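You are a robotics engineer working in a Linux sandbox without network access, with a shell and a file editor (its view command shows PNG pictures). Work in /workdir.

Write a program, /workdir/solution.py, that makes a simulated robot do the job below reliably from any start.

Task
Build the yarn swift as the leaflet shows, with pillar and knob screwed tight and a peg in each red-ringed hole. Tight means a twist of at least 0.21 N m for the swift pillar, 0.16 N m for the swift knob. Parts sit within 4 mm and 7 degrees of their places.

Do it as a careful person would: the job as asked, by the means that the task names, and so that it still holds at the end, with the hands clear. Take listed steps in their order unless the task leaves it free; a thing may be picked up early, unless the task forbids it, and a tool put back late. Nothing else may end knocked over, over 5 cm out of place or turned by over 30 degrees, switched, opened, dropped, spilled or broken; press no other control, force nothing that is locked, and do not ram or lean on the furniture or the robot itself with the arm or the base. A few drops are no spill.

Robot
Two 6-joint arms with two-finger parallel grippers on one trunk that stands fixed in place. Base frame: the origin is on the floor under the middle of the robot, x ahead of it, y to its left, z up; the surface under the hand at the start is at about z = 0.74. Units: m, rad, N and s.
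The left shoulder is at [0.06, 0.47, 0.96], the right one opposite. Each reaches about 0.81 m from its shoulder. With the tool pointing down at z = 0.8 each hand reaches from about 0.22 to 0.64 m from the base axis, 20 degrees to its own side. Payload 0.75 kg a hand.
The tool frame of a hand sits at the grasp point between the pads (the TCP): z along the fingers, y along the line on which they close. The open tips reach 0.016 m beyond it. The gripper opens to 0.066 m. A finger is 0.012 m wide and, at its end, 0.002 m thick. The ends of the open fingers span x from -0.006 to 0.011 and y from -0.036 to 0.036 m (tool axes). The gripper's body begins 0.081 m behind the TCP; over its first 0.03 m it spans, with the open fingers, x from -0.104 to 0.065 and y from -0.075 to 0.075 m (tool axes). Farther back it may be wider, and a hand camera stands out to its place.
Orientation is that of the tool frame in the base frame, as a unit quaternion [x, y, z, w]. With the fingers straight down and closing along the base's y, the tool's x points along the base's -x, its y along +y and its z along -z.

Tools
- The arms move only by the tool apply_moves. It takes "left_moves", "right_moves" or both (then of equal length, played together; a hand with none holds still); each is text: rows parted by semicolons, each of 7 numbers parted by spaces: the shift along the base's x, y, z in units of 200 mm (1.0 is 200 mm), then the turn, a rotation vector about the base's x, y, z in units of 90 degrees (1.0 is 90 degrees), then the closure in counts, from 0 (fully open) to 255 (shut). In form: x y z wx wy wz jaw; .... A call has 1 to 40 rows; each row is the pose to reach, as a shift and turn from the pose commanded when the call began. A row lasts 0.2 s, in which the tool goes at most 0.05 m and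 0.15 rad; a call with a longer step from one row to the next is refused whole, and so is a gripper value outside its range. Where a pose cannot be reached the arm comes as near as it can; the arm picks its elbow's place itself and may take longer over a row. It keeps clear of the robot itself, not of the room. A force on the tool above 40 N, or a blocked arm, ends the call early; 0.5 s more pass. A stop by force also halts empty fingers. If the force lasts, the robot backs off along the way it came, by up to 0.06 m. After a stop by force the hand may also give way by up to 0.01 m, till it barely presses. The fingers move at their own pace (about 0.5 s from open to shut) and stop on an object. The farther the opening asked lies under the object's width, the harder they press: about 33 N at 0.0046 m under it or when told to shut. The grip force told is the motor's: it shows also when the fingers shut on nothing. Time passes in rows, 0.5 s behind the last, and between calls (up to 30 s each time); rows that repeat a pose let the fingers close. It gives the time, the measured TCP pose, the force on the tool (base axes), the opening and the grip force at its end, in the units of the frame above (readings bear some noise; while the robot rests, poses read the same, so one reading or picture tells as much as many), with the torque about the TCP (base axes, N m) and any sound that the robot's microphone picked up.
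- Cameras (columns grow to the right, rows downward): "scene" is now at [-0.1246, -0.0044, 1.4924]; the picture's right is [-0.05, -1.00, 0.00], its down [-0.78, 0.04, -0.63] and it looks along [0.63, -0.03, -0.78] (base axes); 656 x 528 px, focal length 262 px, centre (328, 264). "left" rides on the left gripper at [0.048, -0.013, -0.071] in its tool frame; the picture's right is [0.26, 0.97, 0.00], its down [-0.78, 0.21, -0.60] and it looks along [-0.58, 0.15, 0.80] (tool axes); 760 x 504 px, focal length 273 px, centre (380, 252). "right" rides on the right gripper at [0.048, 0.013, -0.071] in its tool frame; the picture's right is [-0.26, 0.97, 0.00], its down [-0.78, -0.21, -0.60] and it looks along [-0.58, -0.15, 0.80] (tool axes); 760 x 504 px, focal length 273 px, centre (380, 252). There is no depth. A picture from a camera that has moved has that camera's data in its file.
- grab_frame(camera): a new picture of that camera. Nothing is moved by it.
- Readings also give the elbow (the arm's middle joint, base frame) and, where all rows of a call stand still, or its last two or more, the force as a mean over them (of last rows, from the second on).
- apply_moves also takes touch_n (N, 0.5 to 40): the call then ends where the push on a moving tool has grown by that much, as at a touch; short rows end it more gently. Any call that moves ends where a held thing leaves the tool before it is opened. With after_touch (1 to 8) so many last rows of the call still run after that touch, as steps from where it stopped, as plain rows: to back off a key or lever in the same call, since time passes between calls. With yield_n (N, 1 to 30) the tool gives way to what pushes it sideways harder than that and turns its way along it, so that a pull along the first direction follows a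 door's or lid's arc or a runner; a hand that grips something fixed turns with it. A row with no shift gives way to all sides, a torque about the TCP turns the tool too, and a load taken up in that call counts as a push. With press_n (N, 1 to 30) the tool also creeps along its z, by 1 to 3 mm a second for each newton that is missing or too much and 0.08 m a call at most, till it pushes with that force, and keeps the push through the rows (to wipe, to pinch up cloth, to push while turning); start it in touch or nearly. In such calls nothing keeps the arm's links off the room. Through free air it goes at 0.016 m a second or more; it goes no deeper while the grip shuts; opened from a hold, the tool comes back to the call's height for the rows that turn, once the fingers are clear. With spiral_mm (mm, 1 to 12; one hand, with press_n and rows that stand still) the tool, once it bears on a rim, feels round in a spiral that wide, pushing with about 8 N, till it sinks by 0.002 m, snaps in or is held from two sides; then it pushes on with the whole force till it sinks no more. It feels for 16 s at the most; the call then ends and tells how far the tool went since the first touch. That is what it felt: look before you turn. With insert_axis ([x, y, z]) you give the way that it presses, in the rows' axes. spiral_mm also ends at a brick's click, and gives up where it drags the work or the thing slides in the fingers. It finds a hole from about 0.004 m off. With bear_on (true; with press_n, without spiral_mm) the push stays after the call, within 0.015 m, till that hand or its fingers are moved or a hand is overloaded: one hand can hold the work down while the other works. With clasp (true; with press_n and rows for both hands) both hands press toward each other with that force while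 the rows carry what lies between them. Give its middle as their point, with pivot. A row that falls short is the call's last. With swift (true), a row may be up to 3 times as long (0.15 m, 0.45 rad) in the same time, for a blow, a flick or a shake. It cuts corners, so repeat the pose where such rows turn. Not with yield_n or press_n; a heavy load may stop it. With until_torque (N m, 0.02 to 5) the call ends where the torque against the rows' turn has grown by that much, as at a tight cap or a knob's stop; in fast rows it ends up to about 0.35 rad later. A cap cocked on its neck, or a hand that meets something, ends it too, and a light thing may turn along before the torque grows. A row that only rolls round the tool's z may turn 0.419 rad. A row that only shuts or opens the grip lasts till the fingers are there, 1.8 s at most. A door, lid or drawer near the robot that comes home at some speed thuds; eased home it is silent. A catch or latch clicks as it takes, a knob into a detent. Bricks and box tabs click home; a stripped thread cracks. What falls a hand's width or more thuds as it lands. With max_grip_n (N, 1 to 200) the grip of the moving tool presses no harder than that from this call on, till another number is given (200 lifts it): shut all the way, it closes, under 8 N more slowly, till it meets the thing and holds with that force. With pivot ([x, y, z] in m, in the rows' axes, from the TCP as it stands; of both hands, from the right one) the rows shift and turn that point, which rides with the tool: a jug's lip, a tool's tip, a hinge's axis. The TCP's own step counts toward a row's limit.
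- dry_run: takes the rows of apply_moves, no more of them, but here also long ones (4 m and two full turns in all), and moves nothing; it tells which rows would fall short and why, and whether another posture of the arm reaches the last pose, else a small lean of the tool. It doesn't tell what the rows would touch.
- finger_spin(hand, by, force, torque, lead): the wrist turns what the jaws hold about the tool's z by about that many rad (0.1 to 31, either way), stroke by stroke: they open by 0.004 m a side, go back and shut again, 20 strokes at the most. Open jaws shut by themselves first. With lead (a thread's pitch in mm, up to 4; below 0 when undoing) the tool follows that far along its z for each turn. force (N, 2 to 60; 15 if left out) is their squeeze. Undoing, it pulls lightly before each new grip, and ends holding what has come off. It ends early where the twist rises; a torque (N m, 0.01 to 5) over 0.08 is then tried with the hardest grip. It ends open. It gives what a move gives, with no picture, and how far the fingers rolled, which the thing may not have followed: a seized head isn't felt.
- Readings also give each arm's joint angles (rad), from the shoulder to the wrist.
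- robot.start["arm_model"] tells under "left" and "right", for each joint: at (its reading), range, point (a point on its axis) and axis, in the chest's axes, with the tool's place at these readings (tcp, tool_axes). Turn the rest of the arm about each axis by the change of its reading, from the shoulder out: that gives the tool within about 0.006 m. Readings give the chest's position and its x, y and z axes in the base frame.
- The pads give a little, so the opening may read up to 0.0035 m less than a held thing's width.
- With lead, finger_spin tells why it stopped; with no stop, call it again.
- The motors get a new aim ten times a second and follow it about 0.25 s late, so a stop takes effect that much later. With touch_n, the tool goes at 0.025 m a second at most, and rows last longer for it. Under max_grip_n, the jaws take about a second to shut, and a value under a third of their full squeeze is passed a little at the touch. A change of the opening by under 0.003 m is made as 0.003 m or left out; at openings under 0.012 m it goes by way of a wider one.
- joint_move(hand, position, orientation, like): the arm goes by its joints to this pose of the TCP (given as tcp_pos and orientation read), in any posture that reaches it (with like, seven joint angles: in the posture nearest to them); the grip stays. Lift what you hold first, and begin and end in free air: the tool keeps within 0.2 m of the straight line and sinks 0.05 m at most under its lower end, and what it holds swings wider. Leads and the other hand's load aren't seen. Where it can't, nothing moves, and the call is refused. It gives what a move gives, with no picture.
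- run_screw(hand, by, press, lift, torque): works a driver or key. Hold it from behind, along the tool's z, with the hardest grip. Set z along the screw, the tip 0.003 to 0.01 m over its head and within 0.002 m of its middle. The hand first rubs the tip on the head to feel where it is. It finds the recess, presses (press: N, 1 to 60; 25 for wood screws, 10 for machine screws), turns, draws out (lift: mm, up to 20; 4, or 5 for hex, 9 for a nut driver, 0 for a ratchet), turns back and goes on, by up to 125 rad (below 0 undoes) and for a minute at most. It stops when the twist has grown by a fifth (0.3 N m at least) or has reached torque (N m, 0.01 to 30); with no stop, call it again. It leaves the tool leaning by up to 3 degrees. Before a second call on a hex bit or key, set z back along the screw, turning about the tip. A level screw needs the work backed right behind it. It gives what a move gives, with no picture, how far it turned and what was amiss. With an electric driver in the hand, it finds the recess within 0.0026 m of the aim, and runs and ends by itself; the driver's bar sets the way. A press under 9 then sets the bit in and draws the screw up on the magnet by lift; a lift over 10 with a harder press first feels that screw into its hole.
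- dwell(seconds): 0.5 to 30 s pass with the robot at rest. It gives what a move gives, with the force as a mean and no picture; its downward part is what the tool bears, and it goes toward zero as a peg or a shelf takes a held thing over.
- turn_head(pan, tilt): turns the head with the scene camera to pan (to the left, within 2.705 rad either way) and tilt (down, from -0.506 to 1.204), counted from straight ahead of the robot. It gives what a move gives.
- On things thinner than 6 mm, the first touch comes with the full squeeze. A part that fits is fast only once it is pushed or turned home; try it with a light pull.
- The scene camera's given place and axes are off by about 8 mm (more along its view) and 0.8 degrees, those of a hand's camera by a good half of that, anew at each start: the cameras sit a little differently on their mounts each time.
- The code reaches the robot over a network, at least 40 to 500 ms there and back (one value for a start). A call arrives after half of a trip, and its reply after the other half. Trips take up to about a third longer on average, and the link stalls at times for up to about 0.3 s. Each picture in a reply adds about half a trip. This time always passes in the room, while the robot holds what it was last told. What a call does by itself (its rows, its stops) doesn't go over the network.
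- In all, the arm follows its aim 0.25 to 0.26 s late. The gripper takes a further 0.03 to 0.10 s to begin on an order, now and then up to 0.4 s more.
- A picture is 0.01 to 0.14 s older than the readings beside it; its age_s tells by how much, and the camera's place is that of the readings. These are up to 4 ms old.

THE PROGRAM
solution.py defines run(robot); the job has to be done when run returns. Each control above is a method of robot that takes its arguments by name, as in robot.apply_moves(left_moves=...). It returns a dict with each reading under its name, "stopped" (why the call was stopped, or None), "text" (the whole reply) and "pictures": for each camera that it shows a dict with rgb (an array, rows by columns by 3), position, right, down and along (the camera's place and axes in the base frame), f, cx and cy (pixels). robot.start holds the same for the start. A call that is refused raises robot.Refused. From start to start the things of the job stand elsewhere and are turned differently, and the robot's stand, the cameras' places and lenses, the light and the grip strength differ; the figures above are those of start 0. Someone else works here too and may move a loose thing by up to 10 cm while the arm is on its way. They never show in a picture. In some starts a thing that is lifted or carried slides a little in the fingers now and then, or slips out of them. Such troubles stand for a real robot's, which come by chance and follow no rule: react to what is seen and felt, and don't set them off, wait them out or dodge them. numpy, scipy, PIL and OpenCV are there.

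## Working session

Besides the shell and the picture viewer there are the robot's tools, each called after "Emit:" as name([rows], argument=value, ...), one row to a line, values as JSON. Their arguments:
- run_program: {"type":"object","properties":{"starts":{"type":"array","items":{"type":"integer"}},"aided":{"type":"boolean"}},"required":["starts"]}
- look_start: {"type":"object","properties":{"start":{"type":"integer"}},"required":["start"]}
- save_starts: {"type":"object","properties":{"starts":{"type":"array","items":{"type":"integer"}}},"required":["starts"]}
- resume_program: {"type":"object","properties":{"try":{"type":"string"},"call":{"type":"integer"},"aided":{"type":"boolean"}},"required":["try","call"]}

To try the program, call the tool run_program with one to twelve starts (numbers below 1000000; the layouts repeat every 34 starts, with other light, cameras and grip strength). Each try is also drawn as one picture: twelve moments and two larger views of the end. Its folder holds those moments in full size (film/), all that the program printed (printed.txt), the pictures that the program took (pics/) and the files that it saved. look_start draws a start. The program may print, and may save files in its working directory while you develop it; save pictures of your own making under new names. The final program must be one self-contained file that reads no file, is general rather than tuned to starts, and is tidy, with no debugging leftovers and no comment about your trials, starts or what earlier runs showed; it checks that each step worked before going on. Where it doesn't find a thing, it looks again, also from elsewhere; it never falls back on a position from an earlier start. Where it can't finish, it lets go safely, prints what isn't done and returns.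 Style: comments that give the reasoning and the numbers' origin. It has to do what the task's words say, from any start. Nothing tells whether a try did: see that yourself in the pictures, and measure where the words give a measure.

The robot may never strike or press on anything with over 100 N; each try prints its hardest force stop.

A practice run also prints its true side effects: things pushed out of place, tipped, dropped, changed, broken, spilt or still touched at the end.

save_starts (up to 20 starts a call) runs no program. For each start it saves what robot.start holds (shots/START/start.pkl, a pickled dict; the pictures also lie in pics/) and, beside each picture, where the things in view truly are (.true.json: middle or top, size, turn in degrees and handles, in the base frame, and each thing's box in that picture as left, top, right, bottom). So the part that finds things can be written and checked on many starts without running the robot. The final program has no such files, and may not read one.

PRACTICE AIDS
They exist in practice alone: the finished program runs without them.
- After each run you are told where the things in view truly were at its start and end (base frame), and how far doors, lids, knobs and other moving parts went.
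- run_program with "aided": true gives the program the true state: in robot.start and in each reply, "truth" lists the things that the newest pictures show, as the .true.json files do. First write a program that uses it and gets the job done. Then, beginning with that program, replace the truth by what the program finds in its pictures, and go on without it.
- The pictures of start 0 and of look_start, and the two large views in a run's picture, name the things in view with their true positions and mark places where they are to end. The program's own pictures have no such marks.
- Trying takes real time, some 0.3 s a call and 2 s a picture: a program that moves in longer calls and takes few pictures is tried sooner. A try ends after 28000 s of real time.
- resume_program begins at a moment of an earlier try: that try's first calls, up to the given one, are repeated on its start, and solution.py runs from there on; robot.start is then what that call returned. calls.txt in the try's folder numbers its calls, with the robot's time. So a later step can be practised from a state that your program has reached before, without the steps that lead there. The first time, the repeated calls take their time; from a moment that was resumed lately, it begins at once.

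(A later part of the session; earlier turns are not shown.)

```bash
cd /workdir; cat src/10_geometry.py src/20_shapes.py
```

```text
import functools
import itertools
from dataclasses import dataclass

import cv2
import numpy as np
from scipy.spatial import ConvexHull
from scipy.spatial.transform import Rotation

MM, DEG = 1e-3, np.pi / 180
X, Y, Z = np.eye(3)
TABLE = 0.74  # height of the table top, from the task
inv, norm = np.linalg.inv, np.linalg.norm


class Trouble(Exception):
    """A step did not come off; the text says what was seen."""


# ---------------------------------------------------------------- poses
# A pose is a 4 x 4 matrix; a twist is a small shift followed by a rotation vector.

def pose(place=(0, 0, 0), turn=(0, 0, 0)):
    T = np.eye(4)
    T[:3, :3] = cv2.Rodrigues(np.array(turn, float))[0]
    T[:3, 3] = place
    return T


def turned(axis, angle):
    return pose(turn=axis * angle)


def raised(T, height):
    return pose(Z * height) @ T


def nudge(twist):
    return pose(twist[:3], twist[3:])


def twist_of(T):
    return np.r_[T[:3, 3], Rotation.from_matrix(T[:3, :3]).as_rotvec()]


def step_between(A, B):
    """Shift and turn from A to B along the base's axes, as apply_moves counts them."""
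    return np.r_[B[:3, 3] - A[:3, 3], twist_of(B @ inv(A))[3:]]


def moved(T, points):
    return points @ np.swapaxes(T[..., :3, :3], -1, -2) + (T[:3, 3] if T.ndim == 2 else T[:, None, :3, 3])


def adjoint(T):
    """Takes a twist in T's own axes to one about the origin of the axes that T is given in."""
    A = np.zeros((6, 6))
    A[:3, :3] = A[3:, 3:] = T[:3, :3]
    A[:3, 3:] = np.cross(T[:3, 3], T[:3, :3].T).T
    return A


def unit(v):
    return v / (norm(v, axis=-1, keepdims=True) + 1e-12)


def ramp(value, zero, one):
    return np.clip((value - zero) / (one - zero), 0, 1)


def spread(shift, turn):
    """Six standard deviations from millimetres and degrees, one for all axes or one for each."""
    return np.r_[np.ones(3) * shift * MM, np.ones(3) * turn * DEG]


def heading(direction):
    return np.arctan2(direction[1], direction[0])


def wrapped(angle, period=2 * np.pi):
    return (angle + period / 2) % period - period / 2


# ---------------------------------------------------------------- the arms' geometry
# Lengths and ranges are those of robot.start["arm_model"]. Six of the seven listed joints move:
# base, shoulder, elbow, forearm roll, wrist pitch and tool roll. The right arm's side is +1.

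UPPER_ARM, FOREARM, HAND_LENGTH, CRANK = 0.3058, 0.300, 0.200, 0.1965


def shoulder(side):
    return np.array([0.06, -0.47 * side, 0.96])


def forward(side, q):
    """The tool's pose at the joint angles q, and each joint's twist about the base's origin."""
    T, twists = pose(shoulder(side)), []
    for axis, angle, length in ((side * Z, q[0], 0), (Y, q[1] + CRANK, UPPER_ARM), (Y, q[2] - CRANK, FOREARM),
                                (side * Z, q[3], 0), (Y, q[4], HAND_LENGTH), (side * Z, q[5], 0)):
        twists.append(np.r_[T[:3, 3], T[:3, :3] @ axis])
        T = T @ turned(axis, angle) @ pose(Z * length)
    points, axes = np.split(np.array(twists), 2, axis=1)
    return T, np.c_[np.cross(points, axes), axes].T


def linkage(side, q):
    """The tool's poses and the elbow's places for a stack of joint angles."""
    upper, fore = (Rotation.from_euler("ZY", np.c_[side * q[:, 0], pitch]) for pitch in (q[:, 1] + CRANK, q[:, 1] + q[:, 2]))
    hand = fore * Rotation.from_euler("ZYZ", q[:, 3:] * [side, 1, side])
    elbow = shoulder(side) + upper.apply(UPPER_ARM * Z)
    T = np.tile(np.eye(4), (len(q), 1, 1))
    T[:, :3, :3], T[:, :3, 3] = hand.as_matrix(), elbow + fore.apply(FOREARM * Z) + hand.apply(HAND_LENGTH * Z)
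    return T, elbow


def backward(side, T):
    """Both sets of joint angles, wrist up and wrist down, for a stack of tool poses.

    Out of reach, the elbow comes out straight."""
    wrist = T[:, :3, 3] - HAND_LENGTH * T[:, :3, 2] - shoulder(side)
    span = norm(wrist, axis=1)
    bend = np.arccos(np.clip((span ** 2 - UPPER_ARM ** 2 - FOREARM ** 2) / (2 * UPPER_ARM * FOREARM), -1, 1))
    lean = np.arccos(wrist[:, 2] / span) - np.arctan2(FOREARM * np.sin(bend), UPPER_ARM + FOREARM * np.cos(bend))
    yaw = np.arctan2(wrist[:, 1], wrist[:, 0])
    R = np.swapaxes(Rotation.from_euler("ZY", np.c_[yaw, lean + bend]).as_matrix(), 1, 2) @ T[:, :3, :3]
    return np.array([np.c_[side * yaw, lean - CRANK, bend + CRANK, side * np.arctan2(flip * R[:, 1, 2], flip * R[:, 0, 2]),
                           flip * np.arccos(np.clip(R[:, 2, 2], -1, 1)),
                           side * np.arctan2(flip * R[:, 2, 1], -flip * R[:, 2, 0])] for flip in (1, -1)])


def near_angles(side, T, like):
    """The joint angles for each of the poses that are nearest to `like`, without a turn of the roll joints."""
    apart = wrapped(backward(side, T) - like)
    return like + apart[abs(apart).sum(2).argmin(0), np.arange(len(T))]


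def tool_pose(place, yaw=0.0, lean=0.0):
    """Fingers down, leaning toward `yaw` by `lean`; the hand's camera is on the side away from `yaw`."""
    return pose(place, Z * yaw) @ turned(Y, np.pi - lean)


# ---------------------------------------------------------------- shapes
# Sizes are in millimetres, measured in close pictures of the parts and of the fingers.

GREEN, PALE, BROWN, BRASS, WHITE, ORANGE, BLACK = range(7)
SMOOTH, CREASE, MARK = range(3)


def circle(radius, centre, count=32):
    angles = np.arange(count) * 2 * np.pi / count
    radius *= 1 + (np.pi / count) ** 2 / 3  # so that the polygon's mean radius is the one asked for
    return np.c_[radius * np.cos(angles), radius * np.sin(angles), 0 * angles] + centre


def rectangle(x0, x1, y0, y1, z):
    return np.array([(x0, y0, z), (x1, y0, z), (x1, y1, z), (x0, y1, z)], float)


class Shape:
    """Edges to be matched with pictures, and convex solids that hide things and may be bumped into."""

    def __init__(self, paint, margin=0.0):
        self.paint, self.margin = paint, margin
        self.edges = np.zeros((0, 14))  # both ends, both faces' normals, kind, paint
        self.corners, self.planes, self.paints = [], [], []

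    def add_edges(self, a, b, left, right, kind=None, paint=None):
        a, b, left, right = (v.reshape(-1, 3) for v in np.broadcast_arrays(a, b, left, right))
        kinds = np.where(np.sum(left * right, 1) < 0.5, CREASE, SMOOTH) if kind is None else np.full(len(a), kind)
        rows = np.c_[a * MM, b * MM, left, right, kinds, np.full(len(a), self.paint if paint is None else paint)]
        convex = np.sum(np.cross(left, right) * (b - a), 1) > 1e-9
        self.edges = np.vstack([self.edges, rows[convex | (kinds == MARK)]])
        return self

    def loft(self, rings, paint=None):
        """A closed surface through rings of points, each counter-clockwise about the way to the next."""
        rings = np.array(rings, float)
        ahead = np.roll(rings, -1, 1)
        sides = unit(np.cross(ahead[1:] - rings[:-1], rings[1:] - ahead[:-1]))
        cap = np.broadcast_to(unit(np.cross(rings[0], ahead[0]).sum(0)), sides[:1].shape)
        faces = np.concatenate([-cap, sides, cap])
        self.add_edges(rings[:-1], rings[1:], np.roll(sides, 1, 1), sides, paint=paint)
        return self.add_edges(rings, ahead, faces[1:], faces[:-1], paint=paint)

    def solid(self, *rings, paint=None):
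        self.paints.append(self.paint if paint is None else paint)
        self.corners.append(np.vstack(rings) * MM)
        self.planes.append(np.unique(ConvexHull(self.corners[-1]).equations.round(7), axis=0))
        points = np.vstack(self.corners)
        self.centre = (points.min(0) + points.max(0)) / 2
        self.radius = norm(points - self.centre, axis=1).max()
        return self

    def box(self, x0, x1, y0, y1, z0, z1):
        return self.solid(rectangle(x0, x1, y0, y1, z0), rectangle(x0, x1, y0, y1, z1))

    def lathe(self, profile, paint=None):
        """A turned part from its (radius, height) outline."""
        for piece in zip(profile, profile[1:]):
            if piece[1][1] > piece[0][1]:
                self.solid(*(circle(r * 0.985, Z * z, 12) for r, z in piece), paint=paint)
        return self.loft([circle(r, Z * z) for r, z in profile], paint)

    def joined(self, other, T):
        """A new shape of this one and the other, which has the pose T in its axes."""
        both = Shape(self.paint)
        placed = np.c_[moved(T, other.edges[:, :3]), moved(T, other.edges[:, 3:6]), other.edges[:, 6:9] @ T[:3, :3].T,
                       other.edges[:, 9:12] @ T[:3, :3].T, other.edges[:, 12:]]
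        both.edges = np.vstack([self.edges, placed])
        both.planes = self.planes + [planes @ inv(T) for planes in other.planes]
        return both

    def mark(self, radius, centre, normal=Z):
        ring = circle(radius, centre, 20)[::int(normal[2])]
        return self.add_edges(ring, np.roll(ring, -1, 0), normal, normal, MARK)

    def hides(self, points, eye, margin):
        """Which points the solids, grown by the margin, hide from the eye; all in the shape's own axes."""
        hidden = np.zeros(len(points), bool)
        for planes in self.planes:
            height = points @ planes[:, :3].T + planes[:, 3] - margin
            rate = (eye - points) @ planes[:, :3].T + 1e-15
            crossing = -height / rate
            hidden |= np.where(rate > 0, crossing, 1).min(1) > np.where(rate < 0, crossing, 0).max(1)
        return hidden

    def balls(self):
        """Points over the surface, a centimetre or so apart, as balls of no radius."""
        points = np.vstack([np.linspace(edge[:3], edge[3:6], 2 + int(norm(edge[3:6] - edge[:3]) / 0.012))
                            for edge in self.edges[self.edges[:, 12] != MARK]])
        points = points[np.unique(np.round(points / 0.009), axis=0, return_index=True)[1]]
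        return np.c_[points, np.zeros(len(points))]

    def samples(self, random, count=150):
        """Points spread through the solids, and the paint of each."""
        sizes = np.array([norm(np.ptp(corners, axis=0)) for corners in self.corners])
        chosen = np.searchsorted(np.cumsum(sizes), (np.arange(count) + 0.5) / count * sizes.sum())
        points = [random.dirichlet(np.full(len(self.corners[k]), 2 / len(self.corners[k]))) @ self.corners[k] for k in chosen]
        return np.array(points), np.array(self.paints)[chosen]

    def distance(self, points):
        """A lower bound of each point's distance from the shape, negative inside."""
        return np.min([(points @ planes[:, :3].T + planes[:, 3]).max(-1) for planes in self.planes], 0) - self.margin


def notched_bar(paint, length, width, height, notch_up, play, chamfer):
    end, wall = length / 2, width / 2 + play
    half = [(end, 0), (end, height), (wall + chamfer, height), (wall, height - chamfer), (wall, height / 2)]
    outline = half + [(-x, z) for x, z in half[::-1]]
    if not notch_up:
        outline = [(x, height - z) for x, z in outline[::-1]]
    bar = Shape(paint).loft([[(x, y, z) for x, z in outline] for y in (width / 2, -width / 2)])
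    floor = 0 if notch_up else height / 2
    bar.box(-end, end, -width / 2, width / 2, floor, floor + height / 2)
    for x0, x1 in ((-end, -wall - chamfer / 2), (wall + chamfer / 2, end)):
        bar.box(x0, x1, -width / 2, width / 2, 0, height)
    return bar


def swift_arm(notch_up):
    arm = notched_bar(PALE, 320, 30, 18, notch_up, 0.4, 1.5).mark(4.4, (0, 0, 9 if notch_up else 18))
    for sign in (-1, 1):
        for radius, x in ((5.1, 85), (5.1, 114), (5.1, 143), (11.3, 114)):
            arm.mark(radius, (sign * x, 0, 18))
    return arm


# A finger's sections (x from, x to, inner y, outer y, z) in the tool's axes, with y counted from its pad.
FINGER = np.array([(-1.6, 8.4, 0, 1.55, 14.7), (-12, 14.5, 2.8, 14.7, -15.3), (-20.7, 19.6, 5.2, 25.6, -40.3),
                   (-28, 32, 4, 26, -53), (-28, 32, 4, 26, -62), (-22, 29, 4, 26, -78)])


def finger_rings(sections, sign, width):
    return [rectangle(x0, x1, *sorted(sign * (y + width / MM / 2) for y in (y0, y1)), z) for x0, x1, y0, y1, z in sections]


def fingers_shape(width):
    """Both fingers at this opening. Only the straight edges of the tips are matched with pictures."""
    fingers = Shape(BLACK)
    for sign in (-1, 1):
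        rings = finger_rings(FINGER, sign, width)
        fingers.loft(rings[1::-1]).solid(*rings[:3]).solid(*rings[2:])
    fingers.edges = fingers.edges[fingers.edges[:, 5] > 0]
    fingers.edges[:, 12] = SMOOTH
    return fingers


@functools.lru_cache(maxsize=200)
def hand_balls(side, width):
    """Balls (x, y, z, radius) that cover the hand: fingers, rail, camera, the block opposite it, motor and wrist."""
    heights = (14.7, 7, -2, -12, -22, -32, -43, -55, -67)
    sections = np.array([np.interp(-np.array(heights), -FINGER[:, 4], column) for column in FINGER.T]).T
    rings = np.array([finger_rings(sections, sign, width) for sign in (-1, 1)])
    points = np.concatenate([rings, (rings + np.roll(rings, 1, 2))[:, :, 1::2] / 2], 2).reshape(-1, 3)
    body = ([(x, y, -88, 14) for x in (-10, 10) for y in range(-64, 65, 16)]
            + [(54, 13 * side, -83, 15), (35, 10 * side, -87, 8), (-55, 0, -122, 22), (-8, 0, -115, 38)]
            + [(x, y, -118, 24) for x in (-98, -78) for y in (-10, 10)] + [(0, 0, z, 45) for z in (-160, -200)])
    return np.vstack([np.c_[points, 0 * points[:, 0]], body]) * MM


STUDDED_FOOT = notched_bar(GREEN, 240, 36, 22, True, 0.5, 2).lathe([(3, 11), (3, 33), (2, 34)], BRASS)
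CROSS_FOOT = notched_bar(GREEN, 240, 36, 22, False, 0.5, 2).mark(3.8, (0, 0, 22))
LOWER_BAR, UPPER_BAR = swift_arm(True), swift_arm(False)
PILLAR = (Shape(BROWN).lathe([(15, 0), (15, 34), (11, 40), (16, 45.8), (16, 50)])
          .lathe([(4, 50), (4, 77.4), (2.9, 78.4), (2.9, 87.5), (2, 89.3)], BRASS))
RING = Shape(WHITE).lathe([(17, 0), (17, 9)]).mark(4.3, (0, 0, 9))
KNOB = Shape(BROWN).lathe([(8.5, 0), (8.5, 4)], BRASS).lathe([(14, 4), (14, 18.6), (7.4, 24)])
PEG = Shape(BROWN).lathe([(3.8, 0), (4.8, 1.2), (4.8, 15.8), (8, 15.8), (8, 61), (6.4, 76.5), (9, 89.6), (9, 94.8), (4.2, 99)])
BLOCK = Shape(ORANGE).loft([rectangle(-100, 100, -30, 30, z) for z in (0, 20)]).box(-100, 100, -30, 30, 0, 20)
# The leaflet is an A3 card that leans back. Only the head keeps track of it, so the hands stay a little farther off.
CARD = np.array([[(x, 0, 0), (x, 1, 0), (x, 147, 265), (x, 146, 265)] for x in (-210, 210)])
LEAFLET = Shape(WHITE, margin=0.01).loft(CARD).solid(*CARD)
```

```bash
cd /workdir; cat src/30_vision.py
```

```text
# ---------------------------------------------------------------- pictures

def camera_pose(picture):
    T = pose(picture["position"])
    T[:3, :3] = Rotation.from_matrix(np.c_[picture["right"], picture["down"], picture["along"]]).as_matrix()
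    return T


def read(image, pixels):
    pixels = pixels.astype(np.float32)
    return cv2.remap(image, pixels[..., 0], pixels[..., 1], cv2.INTER_LINEAR, borderMode=cv2.BORDER_REPLICATE)


class View:
    """A picture, and for each paint a map of how well each pixel's colour agrees with it."""

    def __init__(self, picture):
        self.focal, self.middle = picture["f"], np.array([picture["cx"], picture["cy"]]) - 0.5
        self.size = np.array(picture["rgb"].shape[1::-1])
        image = cv2.GaussianBlur(picture["rgb"].astype(np.float32), (0, 0), 0.6) + 4
        # The grey table sets the white balance and the exposure; its middle is taken if enough of that is in view.
        some = image[::4, ::4].reshape(-1, 3)
        usable = (some.mean(1) > 45) & (some.max(1) < 250)
        ground = self.ground(camera_pose(picture), np.mgrid[:self.size[0]:4, :self.size[1]:4].T.reshape(-1, 2), TABLE)
        middle = usable & (abs(ground[:, :2] - (0.55, 0)) < (0.3, 0.6)).all(1)
        some = some[middle if middle.sum() > 1000 else usable]
        tints, tint = np.log(some[:, ::2] / some[:, 1:2]), np.zeros(2)
        for width in (0.3, 0.2, 0.1, 0.06):
            grey = np.argsort(norm(tints - tint, axis=1))[:max(200, np.sum(norm(tints - tint, axis=1) < width))]
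            tint = np.median(tints[grey], 0)
        self.image = image / (np.exp([tint[0], 0, tint[1]]) * np.median(some[grey, 1])).astype(np.float32)
        red, blue = (np.log(self.image[..., k] / self.image[..., 1]) for k in (0, 2))
        light = self.image.mean(2)
        self.grey = (np.hypot(red, blue) < 0.13) & (light > 0.6)
        around = cv2.resize(np.where(self.grey, light, 1).clip(0, 2.5) * 100, None, fx=0.125, fy=0.125).astype(np.uint8)
        around = cv2.resize(cv2.medianBlur(around, 25), tuple(self.size.tolist())) / np.float32(100)
        self.paints = [ramp(red, -0.05, -0.2),
                       ramp(blue, -0.12, -0.25) * ramp(red, 0.35, 0.25) * ramp(red + blue, -0.42, -0.3) * ramp(light, 0.3, 0.45),
                       ramp(red, 0.13, 0.28) * ramp(red + blue, -0.17, 0.0) * ramp(light, 0.95, 0.65),
                       ramp(red + blue, -0.15, -0.35),
                       ramp(np.hypot(red, blue), 0.2, 0.1) * ramp(light / around, 1.05, 1.25),
                       ramp(red, 0.1, 0.2) * ramp(blue, -0.15, -0.28) * ramp(light, 0.15, 0.3),
                       ramp(light, 0.45, 0.3) * ramp(np.hypot(red, blue), 0.35, 0.2)]

    def project(self, points):
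        return points[..., :2] / np.maximum(points[..., 2:], MM) * self.focal + self.middle

    def ground(self, camera, pixels, height):
        """Where the pixels' rays come down to this height; far away for those that do not."""
        rays = np.c_[(pixels - self.middle) / self.focal, np.ones(len(pixels))] @ camera[:3, :3].T
        return camera[:3, 3] + rays * (height - camera[2, 3]) / np.minimum(rays[:, 2:], -1e-3)

    def shows(self, points, border=4):
        pixels = self.project(points)
        return (points[..., 2] > 0.02) & ((pixels > border) & (pixels < self.size - 1 - border)).all(-1)

    def paint(self, paints, pixels, maps=None):
        """Row by row, the agreement of the pixels with that row's paint."""
        values = np.zeros(pixels.shape[:2], np.float32)
        for paint in np.unique(paints):
            values[paints == paint] = read((maps or self.paints)[paint], pixels[paints == paint])
        return values


class Outline:
    """Points along those edges of a shape that the camera sees, with T the shape's pose in the camera's axes."""

    def __init__(self, view, shape, T, others, most=260):
        eye = inv(T)[:3, 3]
        sight = eye - shape.edges[:, :3]
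        left, right = (np.sum(shape.edges[:, k:k + 3] * sight, 1) > 0 for k in (6, 9))
        seen = (left != right) | (left & right & (shape.edges[:, 12] != SMOOTH))
        edges, rim = shape.edges[seen], (left != right)[seen]
        along = edges[:, 3:6] - edges[:, :3]
        pixels = norm(along, axis=1) * view.focal / norm(sight[seen] - along / 2, axis=1)
        ends = np.cumsum(pixels * np.where(edges[:, 12] == MARK, 1.5, 1))
        gap = max(min(2, ends[-1] / 40), ends[-1] / 3 / most)
        spots = np.arange(gap / 2, ends[-1], gap)
        index = np.searchsorted(ends, spots)
        edges, rim, along = edges[index], rim[index], along[index]
        points = edges[:, 3:6] - along * ((ends[index] - spots) / np.diff(ends, prepend=0)[index])[:, None]
        keep = np.flatnonzero(view.shows(moved(T, points)))
        keep = keep[~shape.hides(points[keep], eye, -0.25 * MM)]
        for other, place, margin in others:
            here = moved(T, points[keep])
            near = norm(np.cross(unit(here), moved(place, other.centre)), axis=1) < other.radius + margin
            if near.any():
                back = inv(place)
                keep = np.delete(keep, np.flatnonzero(near)[other.hides(moved(back, here[near]), back[:3, 3], margin)])
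        keep = keep[::1 + len(keep) // (2 * most)]
        self.points, self.rim, self.paints = points[keep], rim[keep], edges[keep, 13].astype(int)
        self.plain = np.where(self.rim | (edges[keep, 12] == MARK), 1, 0.2)  # creases are often too faint to see
        here = moved(T, self.points)
        self.pixels = view.project(here)
        # How each pixel moves with a twist of the shape.
        slope = (np.eye(3)[:2] - here[:, :2, None] / here[:, 2, None, None] * Z) * view.focal / here[:, 2, None, None]
        slope = slope @ T[:3, :3]
        self.flow = np.concatenate([slope, np.cross(self.points[:, None], slope)], 2)
        self.normals = unit(np.einsum("nij,nj->ni", slope, along[keep])[:, ::-1] * [1, -1])
        outward = np.einsum("nij,nj,ni->n", slope, edges[keep, 6:9] + edges[keep, 9:12], self.normals)
        self.normals *= np.where(self.rim & (outward < 0), -1, 1)[:, None]
        self.across = np.einsum("ni,nij->nj", self.normals, self.flow)

    def doubt(self, covariance):
        """How far, in pixels, the outline may lie from where it is drawn (one standard deviation)."""
        return np.sqrt(np.percentile(np.sum(self.across @ covariance * self.across, 1), 90))

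    def importance(self, covariance):
        """A weight for each point: a bar's short end tells what its long sides cannot."""
        rows = self.across * np.sqrt(self.plain)[:, None]
        leverage = np.sum(rows @ inv(rows.T @ rows + 10 * inv(covariance)) * rows, 1)
        return np.clip(leverage / leverage.mean(), 0, 6) + 0.4 * self.rim


def rough_match(view, outline, covariance, seed):
    """The likely twist that has the shape's paint inside its rim and not outside, by narrowing random trials."""
    shares = np.cumsum(outline.importance(covariance) * outline.rim)
    rim = np.searchsorted(shares, (np.arange(80) + 0.5) / 80 * shares[-1])
    random, root = np.random.default_rng(seed), np.linalg.cholesky(covariance)
    trials = random.normal(size=(1500, 6)) * 1.3
    for width in np.geomspace(np.clip(outline.doubt(covariance) / 4, 1.5, 5), 1.5, 4):
        maps = {paint: cv2.GaussianBlur(view.paints[paint], (0, 0), width * 0.7) for paint in set(outline.paints)}
        pixels = outline.pixels[rim, None] + np.einsum("nij,kj->nki", outline.flow[rim], trials @ root.T, optimize=True)
        inner, outer = (view.paint(outline.paints[rim], pixels + side * width * outline.normals[rim, None], maps)
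                        for side in (-1, 1))
        best = trials[np.argsort(0.004 * np.sum(trials ** 2, 1) - (inner - 0.8 * outer).mean(0))[:12]]
        trials = np.repeat(best, 60, 0) + random.normal(size=(720, 6)) * min(0.5, width / outline.doubt(covariance))
        trials[::60] = best
    return root @ best[0]


def find_edges(view, outline, reach):
    """For each point of the outline: how far along its normal the picture's edge lies, and how surely."""
    steps = np.arange(-reach - 2.5, reach + 2.6, 0.5)
    pixels = outline.pixels[:, None] + steps[:, None] * outline.normals[:, None]
    colours, paint = read(view.image, pixels), view.paint(outline.paints, pixels)
    steps, inner, outer = steps[5:-5], paint[:, :-10], paint[:, 10:]
    contrast = norm(colours[:, 6:-4] - colours[:, 4:-6], axis=2)
    peak = np.zeros(contrast.shape, bool)
    peak[:, 1:-1] = (contrast[:, 1:-1] >= contrast[:, :-2]) & (contrast[:, 1:-1] > contrast[:, 2:])
    doubt = 0.1 if reach > 4 else 0.5  # close by, the edge's place counts for more than its colours
    fitting = np.where(outline.rim[:, None], (doubt + inner) * (1 + doubt - outer) / (1 + doubt) ** 2,
                       (doubt + np.maximum(inner, outer)) / (1 + doubt))
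    strength = contrast ** 2 / (contrast ** 2 + 0.06 ** 2)  # the table's mottle stays under 0.03
    score = peak * (contrast > 0.035) * strength * fitting * np.exp(-0.5 * (steps / reach) ** 2)
    rows, best = np.arange(len(score)), np.clip(score.argmax(1), 1, len(steps) - 2)
    before, top, after = (contrast[rows, best + k] for k in (-1, 0, 1))
    offset = steps[best] + np.clip(0.25 * (before - after) / np.minimum(before - 2 * top + after, -1e-9), -0.5, 0.5)
    weight = strength[rows, best] * np.sqrt(fitting[rows, best]) * (score[rows, best] > 0.03)
    return offset, weight, np.where(outline.rim, inner[rows, best], np.maximum(inner, outer)[rows, best])


@dataclass
class Match:
    T: np.ndarray  # the shape's pose in the camera's axes
    information: np.ndarray  # what the picture tells about a twist of it
    support: float  # share of the outline that lies on an edge of the picture
    weakest: float  # the same among those edges that fix the shape along one of its axes, for the worst axis
    colour: float  # share that has the right paint beside it
    surprise: float  # distance from the expected pose, in standard deviations

    def convincing(self):
        """True matches have about 0.75 to 1 for support, false ones under 0.55."""
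        return self.support > 0.62 and self.weakest > 0.5 and self.surprise < 5

    def merit(self):
        return 0.7 * self.support + 0.3 * self.weakest + 0.2 * (self.colour - 0.8) - 0.004 * self.surprise ** 2


def fit_edges(view, shape, T, reaches, expected, covariance, others):
    """Draws the shape from the pose T onto the picture's edges, seeking them ever less far away."""
    stiffness = inv(covariance)
    for reach in reaches:
        outline = Outline(view, shape, T, others)
        if outline.rim.sum() < 12:
            return None
        offset, weight, colour = find_edges(view, outline, reach)
        weight = weight * (outline.rim | (reach < 5))
        drift, twist = twist_of(inv(expected) @ T), np.zeros(6)
        for scale in np.geomspace(reach / 2, max(0.4, reach / 6), 5):
            # Neighbouring points err alike, so each counts as if good to a pixel only.
            trust = weight / (1 + ((offset - outline.across @ twist) / scale) ** 2) / np.clip(scale, 1, 2) ** 2
            information = outline.across.T @ (outline.across * trust[:, None])
            twist = np.linalg.solve(information + stiffness, outline.across.T @ (trust * offset) - stiffness @ drift)
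        T = T @ nudge(twist)
    near = max(0.9, 0.3 * MM * view.focal / norm(moved(T, outline.points.mean(0))))
    on_edge = (weight > 0) & (abs(offset - outline.across @ twist) < near)
    share, drift = outline.importance(covariance), twist_of(inv(expected) @ T)
    fixing = unit(outline.across[:, :3]) ** 2 * outline.plain[:, None]
    weakest = np.min(on_edge @ fixing[:, :2] / (fixing[:, :2].sum(0) + 0.5))
    return Match(T, information, np.average(on_edge, weights=share), weakest, np.average(colour, weights=share),
                 np.sqrt(drift @ stiffness @ drift))


def match_shape(view, shape, expected, covariance, others):
    """The best of a few fits of the shape to the picture. None if too little of it is in view."""
    outline = Outline(view, shape, expected, others)
    if outline.rim.sum() < 12:
        return None
    doubt, matches = outline.doubt(covariance), []
    for attempt in range(4 if doubt > 2.5 else 2):
        reach = np.clip(doubt * (1, 3)[attempt % 2] + 2, 3, (6, 20)[attempt % 2])
        reaches = np.r_[np.geomspace(reach, 2, 2 + int(2 * np.log(reach / 2))), 2]
        start = expected @ nudge(rough_match(view, outline, covariance, attempt)) if doubt > 2.5 else expected
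        matches += filter(None, [fit_edges(view, shape, start, reaches, expected, covariance, others)])
        if matches and matches[-1].merit() > 0.88:
            break
    return max(matches, key=Match.merit, default=None)


def find_table(view, camera):
    """The table's near, right and left edge, from the largest grey patch at its height and the 15 mm rim around that."""
    grid = np.mgrid[0.15:0.95:0.005, -0.9:0.9:0.005, TABLE:TABLE + 1][..., 0].transpose(1, 2, 0)
    points = moved(inv(camera), grid)
    grey = read(view.grey.astype(np.uint8), view.project(points)) * view.shows(points)
    labels = cv2.connectedComponents(cv2.morphologyEx(grey, cv2.MORPH_OPEN, np.ones((3, 3))))[1]
    near = np.argmax(np.sum(labels == 1 + np.bincount(labels.ravel())[1:].argmax(), 1) > 20)
    across = grid[0, grey[near:near + 30].mean(0) > 0.5, 1]
    return grid[near, 0, 0] - 0.015, across.min() - 0.015, across.max() + 0.015


def inside(table, points):
    """How far within the table's edges each point is."""
    return np.min([points[..., 0] - table[0], points[..., 1] - table[1], table[2] - points[..., 1]], 0)


def accounted_for(view, camera, others, table):
    """The pixels that show one of the other shapes, the floor around the table, or the picture's border."""
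    ground = view.ground(camera, np.mgrid[:view.size[0]:2, :view.size[1]:2].T.reshape(-1, 2), TABLE)
    floor = ((inside(table, ground) < 0) & (ground[:, 0] < 0.9)).reshape((view.size[::-1] + 1) // 2)
    taken = cv2.resize(floor.astype(np.uint8), tuple(view.size.tolist()))
    taken[[0, -1]] = taken[:, [0, -1]] = 1
    for other, place, _ in others:
        for corners in (moved(place, corners) for corners in other.corners):
            if corners[:, 2].min() > 0.01:
                cv2.fillConvexPoly(taken, cv2.convexHull(view.project(corners).round().astype(np.int32)), 1)
    return cv2.dilate(taken, np.ones((3, 3))) > 0


def seek(view, camera, shape, rests, others, table):
    """Poses on the table in which the shape covers most paint of its colour that is not yet accounted for.

    Gives the best for each way of resting and each quarter turn, if more than half of it agrees."""
    random, taken = np.random.default_rng(0), accounted_for(view, camera, others, table)
    points, paints = shape.samples(random)
    # What may be hidden counts a little against a pose, bare table fully.
    maps = {paint: np.where(taken, np.float32(0.3), view.paints[paint]) for paint in set(paints)}
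    back, cell, guesses = inv(camera), 0.005 + shape.radius / 25, []

    def gain(around, trials):
        flat = (around[:, None, 0] + 1j * around[:, None, 1]) * np.exp(1j * trials[:, 2]) + trials[:, 0] + 1j * trials[:, 1]
        pixels = view.project(moved(back, np.stack(np.broadcast_arrays(flat.real, flat.imag, TABLE + around[:, None, 2]), -1)))
        u, v = (pixels - pixels.mean(0)).T
        area = np.sqrt(abs(u.var(1) * v.var(1) - (u * v).mean(1) ** 2))
        return (view.paint(paints, pixels, maps).mean(0) - 0.45) * area * (inside(table, trials) > 0)

    for rest in rests:
        centre = moved(rest, shape.centre)
        around = moved(rest, points) - centre * [1, 1, 0]
        seeds = view.ground(camera, np.argwhere(maps[shape.paint] > 0.5)[:, ::-1], TABLE + centre[2])
        seeds = np.unique((seeds[inside(table, seeds) > 0, :2] / cell).round(), axis=0) * cell
        for quarter in np.arange(4 if len(seeds) else 0) * np.pi / 2:
            trials = np.vstack([np.c_[seeds, np.full(len(seeds), quarter + yaw)] for yaw in np.arange(0, 90, 9) * DEG])
            trials = random.permutation(trials)[:6000]
            for width in (1, 0.6, 0.35, 0.2):
                best = trials[np.argsort(-gain(around, trials))[:10]]
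                trials = np.vstack([best, np.repeat(best, 40, 0) + random.normal(size=(400, 3)) * width * [cell, cell, 0.1]])
            x, y, yaw = best[0]
            guesses.append((gain(around, best[:1])[0], pose((x, y, TABLE), Z * yaw) @ pose(-centre * [1, 1, 0]) @ rest))
    most = max([0] + [value for value, _ in guesses])
    return [T for value, T in guesses if value > 0.4 * most > 0]


def shows_notch(view, shape, T):
    """Whether a bar lies notch up. Along its top the brightness then varies by 12 % or more, else by under 3 %."""
    top = shape.corners[1][:, 2].max()
    points = np.array([[(x, y, top) for x in np.arange(-30, 31) * MM] for y in (-0.009, 0.009)])
    return np.log(read(view.image, view.project(moved(T, points))).sum(2)).std(1).mean() > 0.07


# ---------------------------------------------------------------- what is believed to be where

class Belief:
    """One Kalman filter over the errors of the joints, of the cameras' mounts and of the things' poses."""

    def __init__(self, size=240):
        self.x, self.P, self.used = np.zeros(size), np.zeros((size, size)), 0

    def reserve(self, sigma):
        index = slice(self.used, self.used + len(sigma))
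        self.used += len(sigma)
        self.restart(index, np.diag(np.square(sigma)))
        return index

    def restart(self, index, covariance):
        self.x[index] = self.P[index] = self.P[:, index] = 0
        self.P[index, index] = covariance

    def measure(self, rows, misses, sigma):
        gain = self.P @ rows.T @ inv(rows @ self.P @ rows.T + np.diag(np.square(sigma)))
        self.x += gain @ misses
        self.shrink(gain @ rows @ self.P)

    def shrink(self, amount):
        self.P -= (amount + amount.T) / 2

    def relative(self, frame, base):
        """The frame's pose in the base's axes, and the twist of it that each error causes."""
        T = frame.pose()
        return inv(base.pose()) @ T, adjoint(inv(T)) @ (frame.twists() - base.twists())

    def expect(self, frame, camera):
        """Where the camera should see the frame; one picture is trusted to 0.15 mm and 0.1 degrees at best."""
        T, rows = self.relative(frame, camera)
        floor = spread(0.1 + 0.6 * norm(T[:3, 3]), 0.1) ** 2
        return T, rows, rows @ self.P @ rows.T + np.diag(floor)

    def absorb(self, frame, camera, match):
        before = self.x.copy()
        for _ in range(3):
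            T, rows, covariance = self.expect(frame, camera)
            miss = twist_of(inv(T) @ match.T) + rows @ (self.x - before)
            self.x = before + self.P @ rows.T @ np.linalg.solve(covariance, miss)
        joint = match.information @ inv(np.eye(6) + covariance @ match.information)
        self.shrink(self.P @ rows.T @ joint @ rows @ self.P)


class Room:
    """The base frame, on which every chain of frames ends."""

    def __init__(self, belief):
        self.belief = belief

    def pose(self):
        return np.eye(4)

    def twists(self):
        return np.zeros((6, len(self.belief.x)))


class Frame:
    """A pose that is known only so well and rides on a parent: the room, a hand or another frame."""

    def __init__(self, parent, local, sigma):
        self.belief, self.parent, self.rest = parent.belief, parent, local
        self.index = self.belief.reserve(sigma)

    def local(self):
        return self.rest @ nudge(self.belief.x[self.index])

    def pose(self):
        return self.parent.pose() @ self.local()

    def twists(self):
        twists = self.parent.twists()
        twists[:, self.index] += adjoint(self.pose())
        return twists

    def covariance(self, sigma, axes):
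        back = np.kron(np.eye(2), self.pose()[:3, :3].T @ axes.pose()[:3, :3])
        return back @ np.diag(np.square(sigma)) @ back.T

    def put(self, parent, local, sigma):
        """Forgets what was known. The new doubt is given along the parent's axes."""
        self.parent, self.rest = parent, local
        self.belief.x[self.index] = 0
        self.belief.restart(self.index, self.covariance(sigma, parent))

    def loosen(self, sigma, axes=None):
        self.belief.P[self.index, self.index] += self.covariance(sigma, axes or self.parent)

    def hand_over(self, parent):
        """Lets the frame ride on another parent from where it is now."""
        self.rest, rows = self.belief.relative(self, parent)
        self.parent = parent
        self.belief.x[self.index] = 0
        self.belief.P[self.index] = rows @ self.belief.P
        self.belief.P[:, self.index] = self.belief.P @ rows.T

    def pin(self, point, direction, value, sigma):
        """Tells the filter how far along one of the parent's directions a point of the frame lies."""
        T, rows = self.belief.relative(self, self.parent)
        own = direction @ T[:3, :3]
        self.belief.measure(np.r_[own, np.cross(point, own)][None] @ rows, [value - direction @ moved(T, point)], [sigma])
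```

```bash
cd /workdir; cat src/40_arm.py src/45_parts.py
```

```text
# ---------------------------------------------------------------- one arm

FULL_OPENING = 0.066
# The joints are springs (N m per rad) with dry friction, so a joint comes to rest short of its command.
# These figures were read off the force and angle readings; the arm refines the last two as it moves.
STIFFNESS = np.array([70, 185, 165, 43, 68, 7.0])
DEAD_BAND = np.array([5, 13, 7, 2, 3, 4]) * 1e-3
JITTER = np.array([1, 2.5, 3.5, 2, 3.5, 2]) * 1e-3  # stick and slip leave each joint this far off at random
DROOP = np.array([0, -3, -2.5, 0, 0, 0]) * 1e-3  # rad for each N m of the hand's weight
# The true angles differ from their readings by a constant, by some bending, and by a rest that wanders.
OFFSET_SIGMA = np.array([25, 25, 25, 40, 40, 40]) * 1e-3
BENDING_SIGMA = np.array([1, 3, 4, 8, 8, 1]) * 1e-3
WANDER_SIGMA = np.array([1.5, 1.5, 2, 3, 3, 3]) * 1e-3
# The joints' ranges, cut where the arm would leave the table's room, stretch out straight or fold onto itself.
LOWEST = np.array([-0.9, -1.7, CRANK + 0.15, -3.03, -1.8, -3.03])
HIGHEST = np.array([1.9, 1.21, 2.8, 3.03, 2.17, 3.03])


def joint_torques(side, q, force, point=np.zeros(3)):
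    """The torques that a force at a point of the tool puts on the joints."""
    T, twists = forward(side, q)
    return twists.T @ np.r_[force, np.cross(moved(T, point), force)]


class Arm:
    """Moves the true tool, which is neither where it is read to be nor where it is told to go."""

    def __init__(self, robot, belief, name):
        self.robot, self.belief, self.name, self.side = robot, belief, name, 1 if name == "right" else -1
        self.offset, self.bending, self.wander = map(belief.reserve, (OFFSET_SIGMA, BENDING_SIGMA, WANDER_SIGMA))
        self.reading = self.held = None
        self.note(robot.start)
        self.command, self.closure, self.opening = self.reading, 0, FULL_OPENING
        mount = inv(forward(self.side, self.reading)[0]) @ camera_pose(robot.start["pictures"][name])
        self.camera = Frame(self, mount, spread(4.5, 0.3))  # the task's figures for the mount
        # For each joint, its lead = bias + droop * weight + dead band * direction, as a small Kalman filter.
        self.leads = np.c_[np.zeros(6), DROOP, DEAD_BAND]
        self.lead_doubt = np.array([np.diag([0.005, 0.002, 0.4 * band]) ** 2 for band in DEAD_BAND])

    def note(self, reply):
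        """Takes in new readings. The joints are read in steps of 1.5 mrad; the tool's place is finer."""
        self.reply = reply
        self.width, self.torque = reply[self.name + "_width"], np.array(reply[self.name + "_torque"])
        q = np.delete(reply[self.name + "_joint angles"], 2)
        T, twists = forward(self.side, q)
        told = pose(reply[self.name + "_tcp_pos"], Rotation.from_quat(reply[self.name + "_orientation"]).as_rotvec())
        sigma = spread(0.15, 0.07)
        rows = adjoint(pose(-T[:3, 3])) @ twists / sigma[:, None]
        q = q + np.linalg.solve(rows.T @ rows + np.eye(6) / 0.0007 ** 2, rows.T @ (step_between(T, told) / sigma))
        if self.reading is not None:
            kept = np.exp(-norm(q - self.reading) / 1.5)
            self.belief.x[self.wander] *= kept
            self.belief.P[self.wander] *= kept
            self.belief.P[:, self.wander] *= kept
            self.belief.P[self.wander, self.wander] += np.diag(WANDER_SIGMA ** 2 * (1 - kept ** 2))
        self.reading, self.weight = q, self.weight_at(q)

    def load_at(self, q):
        if self.held is None:
            return np.zeros(6)
        return joint_torques(self.side, q, -self.held.weight * Z, moved(self.held.local(), self.held.shape.centre))

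    def weight_at(self, q):
        return joint_torques(self.side, q, -11 * Z, -0.12 * Z) + self.load_at(q)

    def error(self, weight):
        x = self.belief.x
        return x[self.offset] + x[self.wander] + x[self.bending] * weight

    def angles(self):
        return self.reading + self.error(self.weight)

    def pose(self):
        return forward(self.side, self.angles())[0]

    def twists(self):
        joints, twists = forward(self.side, self.angles())[1], np.zeros((6, len(self.belief.x)))
        twists[:, self.offset] = twists[:, self.wander] = joints
        twists[:, self.bending] = joints * self.weight
        return twists

    def strain(self, q):
        """A cost for each posture: it grows near a joint's end and near a straight wrist, and is infinite there."""
        told = q - self.error(self.weight)
        room = np.minimum(told - LOWEST, HIGHEST - told) / [0.1, 0.04, 0.1, 0.2, 0.08, 0.15]
        room = np.concatenate([room, abs(told[..., 4:5]) / 0.2], -1)
        return np.where(room.min(-1) > 1, np.sum(ramp(room, 3, 1) ** 2, -1), np.inf)

    def jump(self, q):
        """Goes by the joints through free air; unlike rows, this sets the command anew."""
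        q = np.clip(q - self.error(self.weight_at(q)), LOWEST, HIGHEST)
        T = forward(self.side, q)[0]
        try:
            self.note(self.robot.joint_move(hand=self.name, position=T[:3, 3].tolist(), like=np.insert(q, 2, 0).tolist(),
                                            orientation=Rotation.from_matrix(T[:3, :3]).as_quat().tolist()))
        except self.robot.Refused as refusal:
            raise Trouble(f"a move of the {self.name} arm was refused: {refusal}")
        self.command = q
        self.check_arrival()

    def check_arrival(self):
        if self.reply["stopped"] or "out of reach" in self.reply["text"]:
            # The motors then hold the arm where it is.
            self.command = self.reading + self.leads[:, 0] + self.leads[:, 1] * self.weight
            raise Trouble(f"the {self.name} arm did not get there: {self.reply['stopped'] or 'out of reach'}")

    def play(self, commands):
        """Sends the commands as rows, with more rows between those that lie too far apart."""
        rows, last = [], self.command
        for q in np.clip(commands, LOWEST, HIGHEST):
            step = step_between(forward(self.side, last)[0], forward(self.side, q)[0])
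            turn = abs(q - last)[5] / 0.4 if abs(q - last)[:5].max() < 1e-9 else abs(q - last).sum() / 0.14
            rows += list(np.linspace(last, q, 2 + int(max(norm(step[:3]) / 0.046, turn)))[1:])
            last = q
        for first in range(0, len(rows), 40):
            start, part = forward(self.side, self.command)[0], rows[first:first + 40]
            steps = [step_between(start, forward(self.side, q)[0]) / np.repeat([0.2, np.pi / 2], 3) for q in part]
            text = "; ".join(" ".join(f"{value:.6f}" for value in step) + f" {self.closure}" for step in steps)
            self.note(self.robot.apply_moves(**{self.name + "_moves": text}))
            self.command = part[-1]
            self.check_arrival()

    def follow(self, path, push=np.zeros(3), learn=True):
        """Goes through true joint angles, a row for each, with every joint told ahead by its lead.

        With a push (N), the joints are told further by what their springs need to exert it at the tool."""
        path = np.vstack([self.angles(), path])
        commands, directions = [], np.zeros(6)
        for k, q in enumerate(path[1:], 1):
            # A joint that has next to no way to go is told the middle of its dead band, and so stays put.
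            way = path[min(k + 2, len(path) - 1)] - path[max(k - 3, 0)]
            directions = np.where(abs(way) > 0.0008, np.sign(way), directions)
            weight = self.weight_at(q)
            terms = np.c_[np.ones(6), weight, directions]
            sag = (joint_torques(self.side, q, push) - self.load_at(q)) / STIFFNESS
            commands.append(q - self.error(weight) + np.sum(self.leads * terms, 1) + sag)
        self.play(commands + commands[-1:] * 2)
        for joint in np.flatnonzero(directions * learn):
            doubt, row = self.lead_doubt[joint], terms[joint]
            doubt[0, 0] += 0.001 ** 2 + 0.003 ** 2 * min(1, norm(path[-1] - path[0]))
            gain = doubt @ row / (row @ doubt @ row + JITTER[joint] ** 2)
            miss = self.command[joint] - self.reading[joint] - self.leads[joint] @ row - sag[joint]
            self.leads[joint] += gain * np.clip(miss, -0.02, 0.02)
            doubt -= np.outer(gain, row @ doubt)

    def angles_for(self, poses):
        return near_angles(self.side, np.reshape(poses, (-1, 4, 4)), self.angles())

    def slide(self, T, pace=0.012, **options):
        """Goes straight to a pose nearby, by so many metres a row at most, and slows down before it."""
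        start = self.pose()
        step = step_between(start, T)
        count = 1 + int(1.5 * max(norm(step[:3]), norm(step[3:]) / 10) / pace)
        shares = np.sin(np.linspace(0, np.pi / 2, count + 1)[1:])
        back = pose(-start[:3, 3]) @ start
        self.follow(self.angles_for([pose(start[:3, 3] + s * step[:3], s * step[3:]) @ back for s in shares]), **options)

    def miss(self, T, point=np.zeros(3)):
        """How far a point of the tool is from where the pose T would have it, and the turn that is lacking."""
        return step_between(self.pose() @ pose(point), T @ pose(point))

    def settle(self, T, point=np.zeros(3), within=0.4 * MM, tries=5):
        """Corrects until the point is sideways within the distance; height and lean matter less."""
        for _ in range(tries):
            miss = self.miss(T, point)
            if norm(miss[:2]) < within and abs(miss[2]) < 3 * within and norm(miss[3:]) < 30 * within:
                return
            self.slide(T)

    def press(self, force):
        self.follow([self.angles()], -force * Z, learn=False)

    def roll(self, angle):
        """Turns the last joint alone, clockwise as the hand sees it."""
        self.play([self.command + np.eye(6)[5] * self.side * angle] * 2)

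    def twist(self, readings=0):
        """The clockwise torque on the last joint, its friction included: as last read, or the mean of new readings."""
        torques = [self.robot.dwell(seconds=0.5)[self.name + "_torque"] for _ in range(readings)] or [self.torque]
        return -np.mean(torques, 0) @ forward(self.side, self.reading)[0][:3, 2]

    def grip(self, width):
        self.opening = width or self.opening
        self.closure = int(np.clip(round(255 * (1 - width / FULL_OPENING)), 0, 255))
        self.play([self.command] * 3)


# ---------------------------------------------------------------- the parts and how they can be held

TIP = np.array([3.4, 0, 14.7])  # the middle of a finger's end, in the tool's axes (mm)


@dataclass(eq=False)
class Grip:
    tool: np.ndarray  # the tool's pose in the part's axes
    width: float
    cost: float


def grip(point, in_tool, lean, width, cost=0.0):
    """The grip that has a point of the part at a given place between the fingers (mm, degrees)."""
    return Grip(tool_pose(np.array(point) * MM, 0, lean * DEG) @ pose(-np.array(in_tool) * MM), width * MM, cost)


def bar_grips(width):
    """Beside the notch, so that the fingers clear the bar that crosses there. Leaning gives a longer reach."""
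    return [grip((along, 0, 7), TIP, lean, width, cost)
            for along, lean, cost in ((31, 0, 0), (-33, 0, 0.2), (31, -25, 0.5), (-33, 20, 0.4), (-33, 40, 0.8))]


def flat_grips(width, height, leans):
    """For a low round part, with the fingers' lower corners at the given height."""
    return [grip((0, 0, height + abs(5 * np.sin(lean * DEG))), TIP * [lean != 0, 1, 1], lean, width, abs(lean) / 50)
            for lean in leans]


def lying(height, tilt):
    return pose(Z * height * MM) @ turned(Y, tilt * DEG)


class Thing(Frame):
    """A part with its weight (N), its grips, the poses it can rest in, and the turns that leave it looking alike."""

    def __init__(self, room, name, shape, symmetry, weight=0.0, grips=(), rests=(np.eye(4),)):
        super().__init__(room, np.eye(4), np.ones(6))
        self.name, self.shape, self.balls, self.weight, self.grips = name, shape, shape.balls(), weight, grips
        self.rests, self.round = rests, symmetry > 2
        self.spins = self.approaches = np.array([turned(Z, k * 2 * np.pi / symmetry) for k in range(symmetry)])
        if symmetry == 2:
            # A bar that lies across the way, just out of reach, can be taken aslant. It rolls square as the fingers shut.
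            slants = [pose(Z * 9 * MM, X * angle * DEG) @ pose(-Z * 7 * MM) for angle in (-16, -9, 9, 16)]
            self.approaches = np.vstack([self.spins] + [slant @ self.spins for slant in slants])
        self.found = False  # it has been seen, and has not been missed since
        self.sure = False  # a hand's camera has seen it there, and nothing has spoken against that since

    def middle(self):
        return moved(self.pose(), self.shape.centre)

    def root(self):
        """The thing itself, or the one at the bottom of those that it is built onto."""
        return self.parent.root() if isinstance(self.parent, Thing) else self

    def known(self):
        return self.root().found

    def lose(self, room):
        self.put(room, self.pose(), np.ones(6))
        self.found = self.sure = False


@dataclass(eq=False)
class Seat:
    """A part's pose in the axes of the base that takes it, and how far above that the two begin to engage."""

    base: object
    place: np.ndarray
    entry: float = 0.0
    thread: float = 0.0  # a part that is screwed on rests this high till it is turned

    def pose(self):
        return self.base.pose() @ self.place

    def height(self, thing):
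        """How far above its place the thing sits; infinite if it is not on this seat at all."""
        apart = thing.local()[:3, 3] - self.place[:3, 3]
        return apart[2] if thing.parent is self.base and norm(apart[:2]) < 0.01 else np.inf


def seat(base, along, height, turn, entry, thread=0):
    return Seat(base, pose(np.array([along, 0, height]) * MM, Z * turn * DEG), entry * MM, thread * MM)


def make_things(room):
    # The pillar lies on its side. A grip at 45 degrees or so to its axis can hold it both lying and standing.
    pillar_grips = [grip((0, 0, 27), (0, 0, 9), 0, 30, 0.2)] + [
        grip((0, 0, 24), (3, 0, 8), lean, 30, cost)
        for lean, cost in ((25, 0.2), (42, 0.3), (55, 0.3), (-42, 0.5), (90, 0), (-90, 0), (-65, 0.3), (-115, 0.4), (-132, 0.7))]
    # Lying far away and across the way, it can only be taken by its two faces, beside the rod.
    pillar_grips += [Grip(pose(Z * 25 * MM, X * sign * np.pi / 2) @ pose(-(TIP + 6.5 * Z) * MM), 50 * MM, 1.5) for sign in (-1, 1)]
    peg_grips = [grip((0, 0, 48), (3, 0, 8), lean, 16, cost)
                 for lean, cost in ((10, 0.1), (25, 0), (40, 0), (55, 0.2), (-40, 0.3), (90, 0), (-90, 0))]
    # Large things come first, so that they are accounted for when small ones of a like colour are sought.
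    return [Thing(room, "leaflet", LEAFLET, 1),
            Thing(room, "studded foot", STUDDED_FOOT, 2, 1.1, bar_grips(36)),
            Thing(room, "cross foot", CROSS_FOOT, 2, 1.1, bar_grips(36)),
            Thing(room, "lower arm", LOWER_BAR, 2, 1.0, bar_grips(30)),
            Thing(room, "upper arm", UPPER_BAR, 2, 1.0, bar_grips(30)),
            Thing(room, "peg block", BLOCK, 2),
            Thing(room, "pillar", PILLAR, 24, 0.35, pillar_grips, [lying(15, 88.8), np.eye(4)]),
            Thing(room, "knob", KNOB, 24, 0.1, flat_grips(28, 5, (0, 20, 35, 50))),
            Thing(room, "bearing ring", RING, 24, 0.1, flat_grips(34, 2, (0, 20, 35, 50))),
            *(Thing(room, f"peg {number}", PEG, 24, 0.1, peg_grips, [lying(7.7, 89.2)]) for number in (1, 2, 3, 4))]
```

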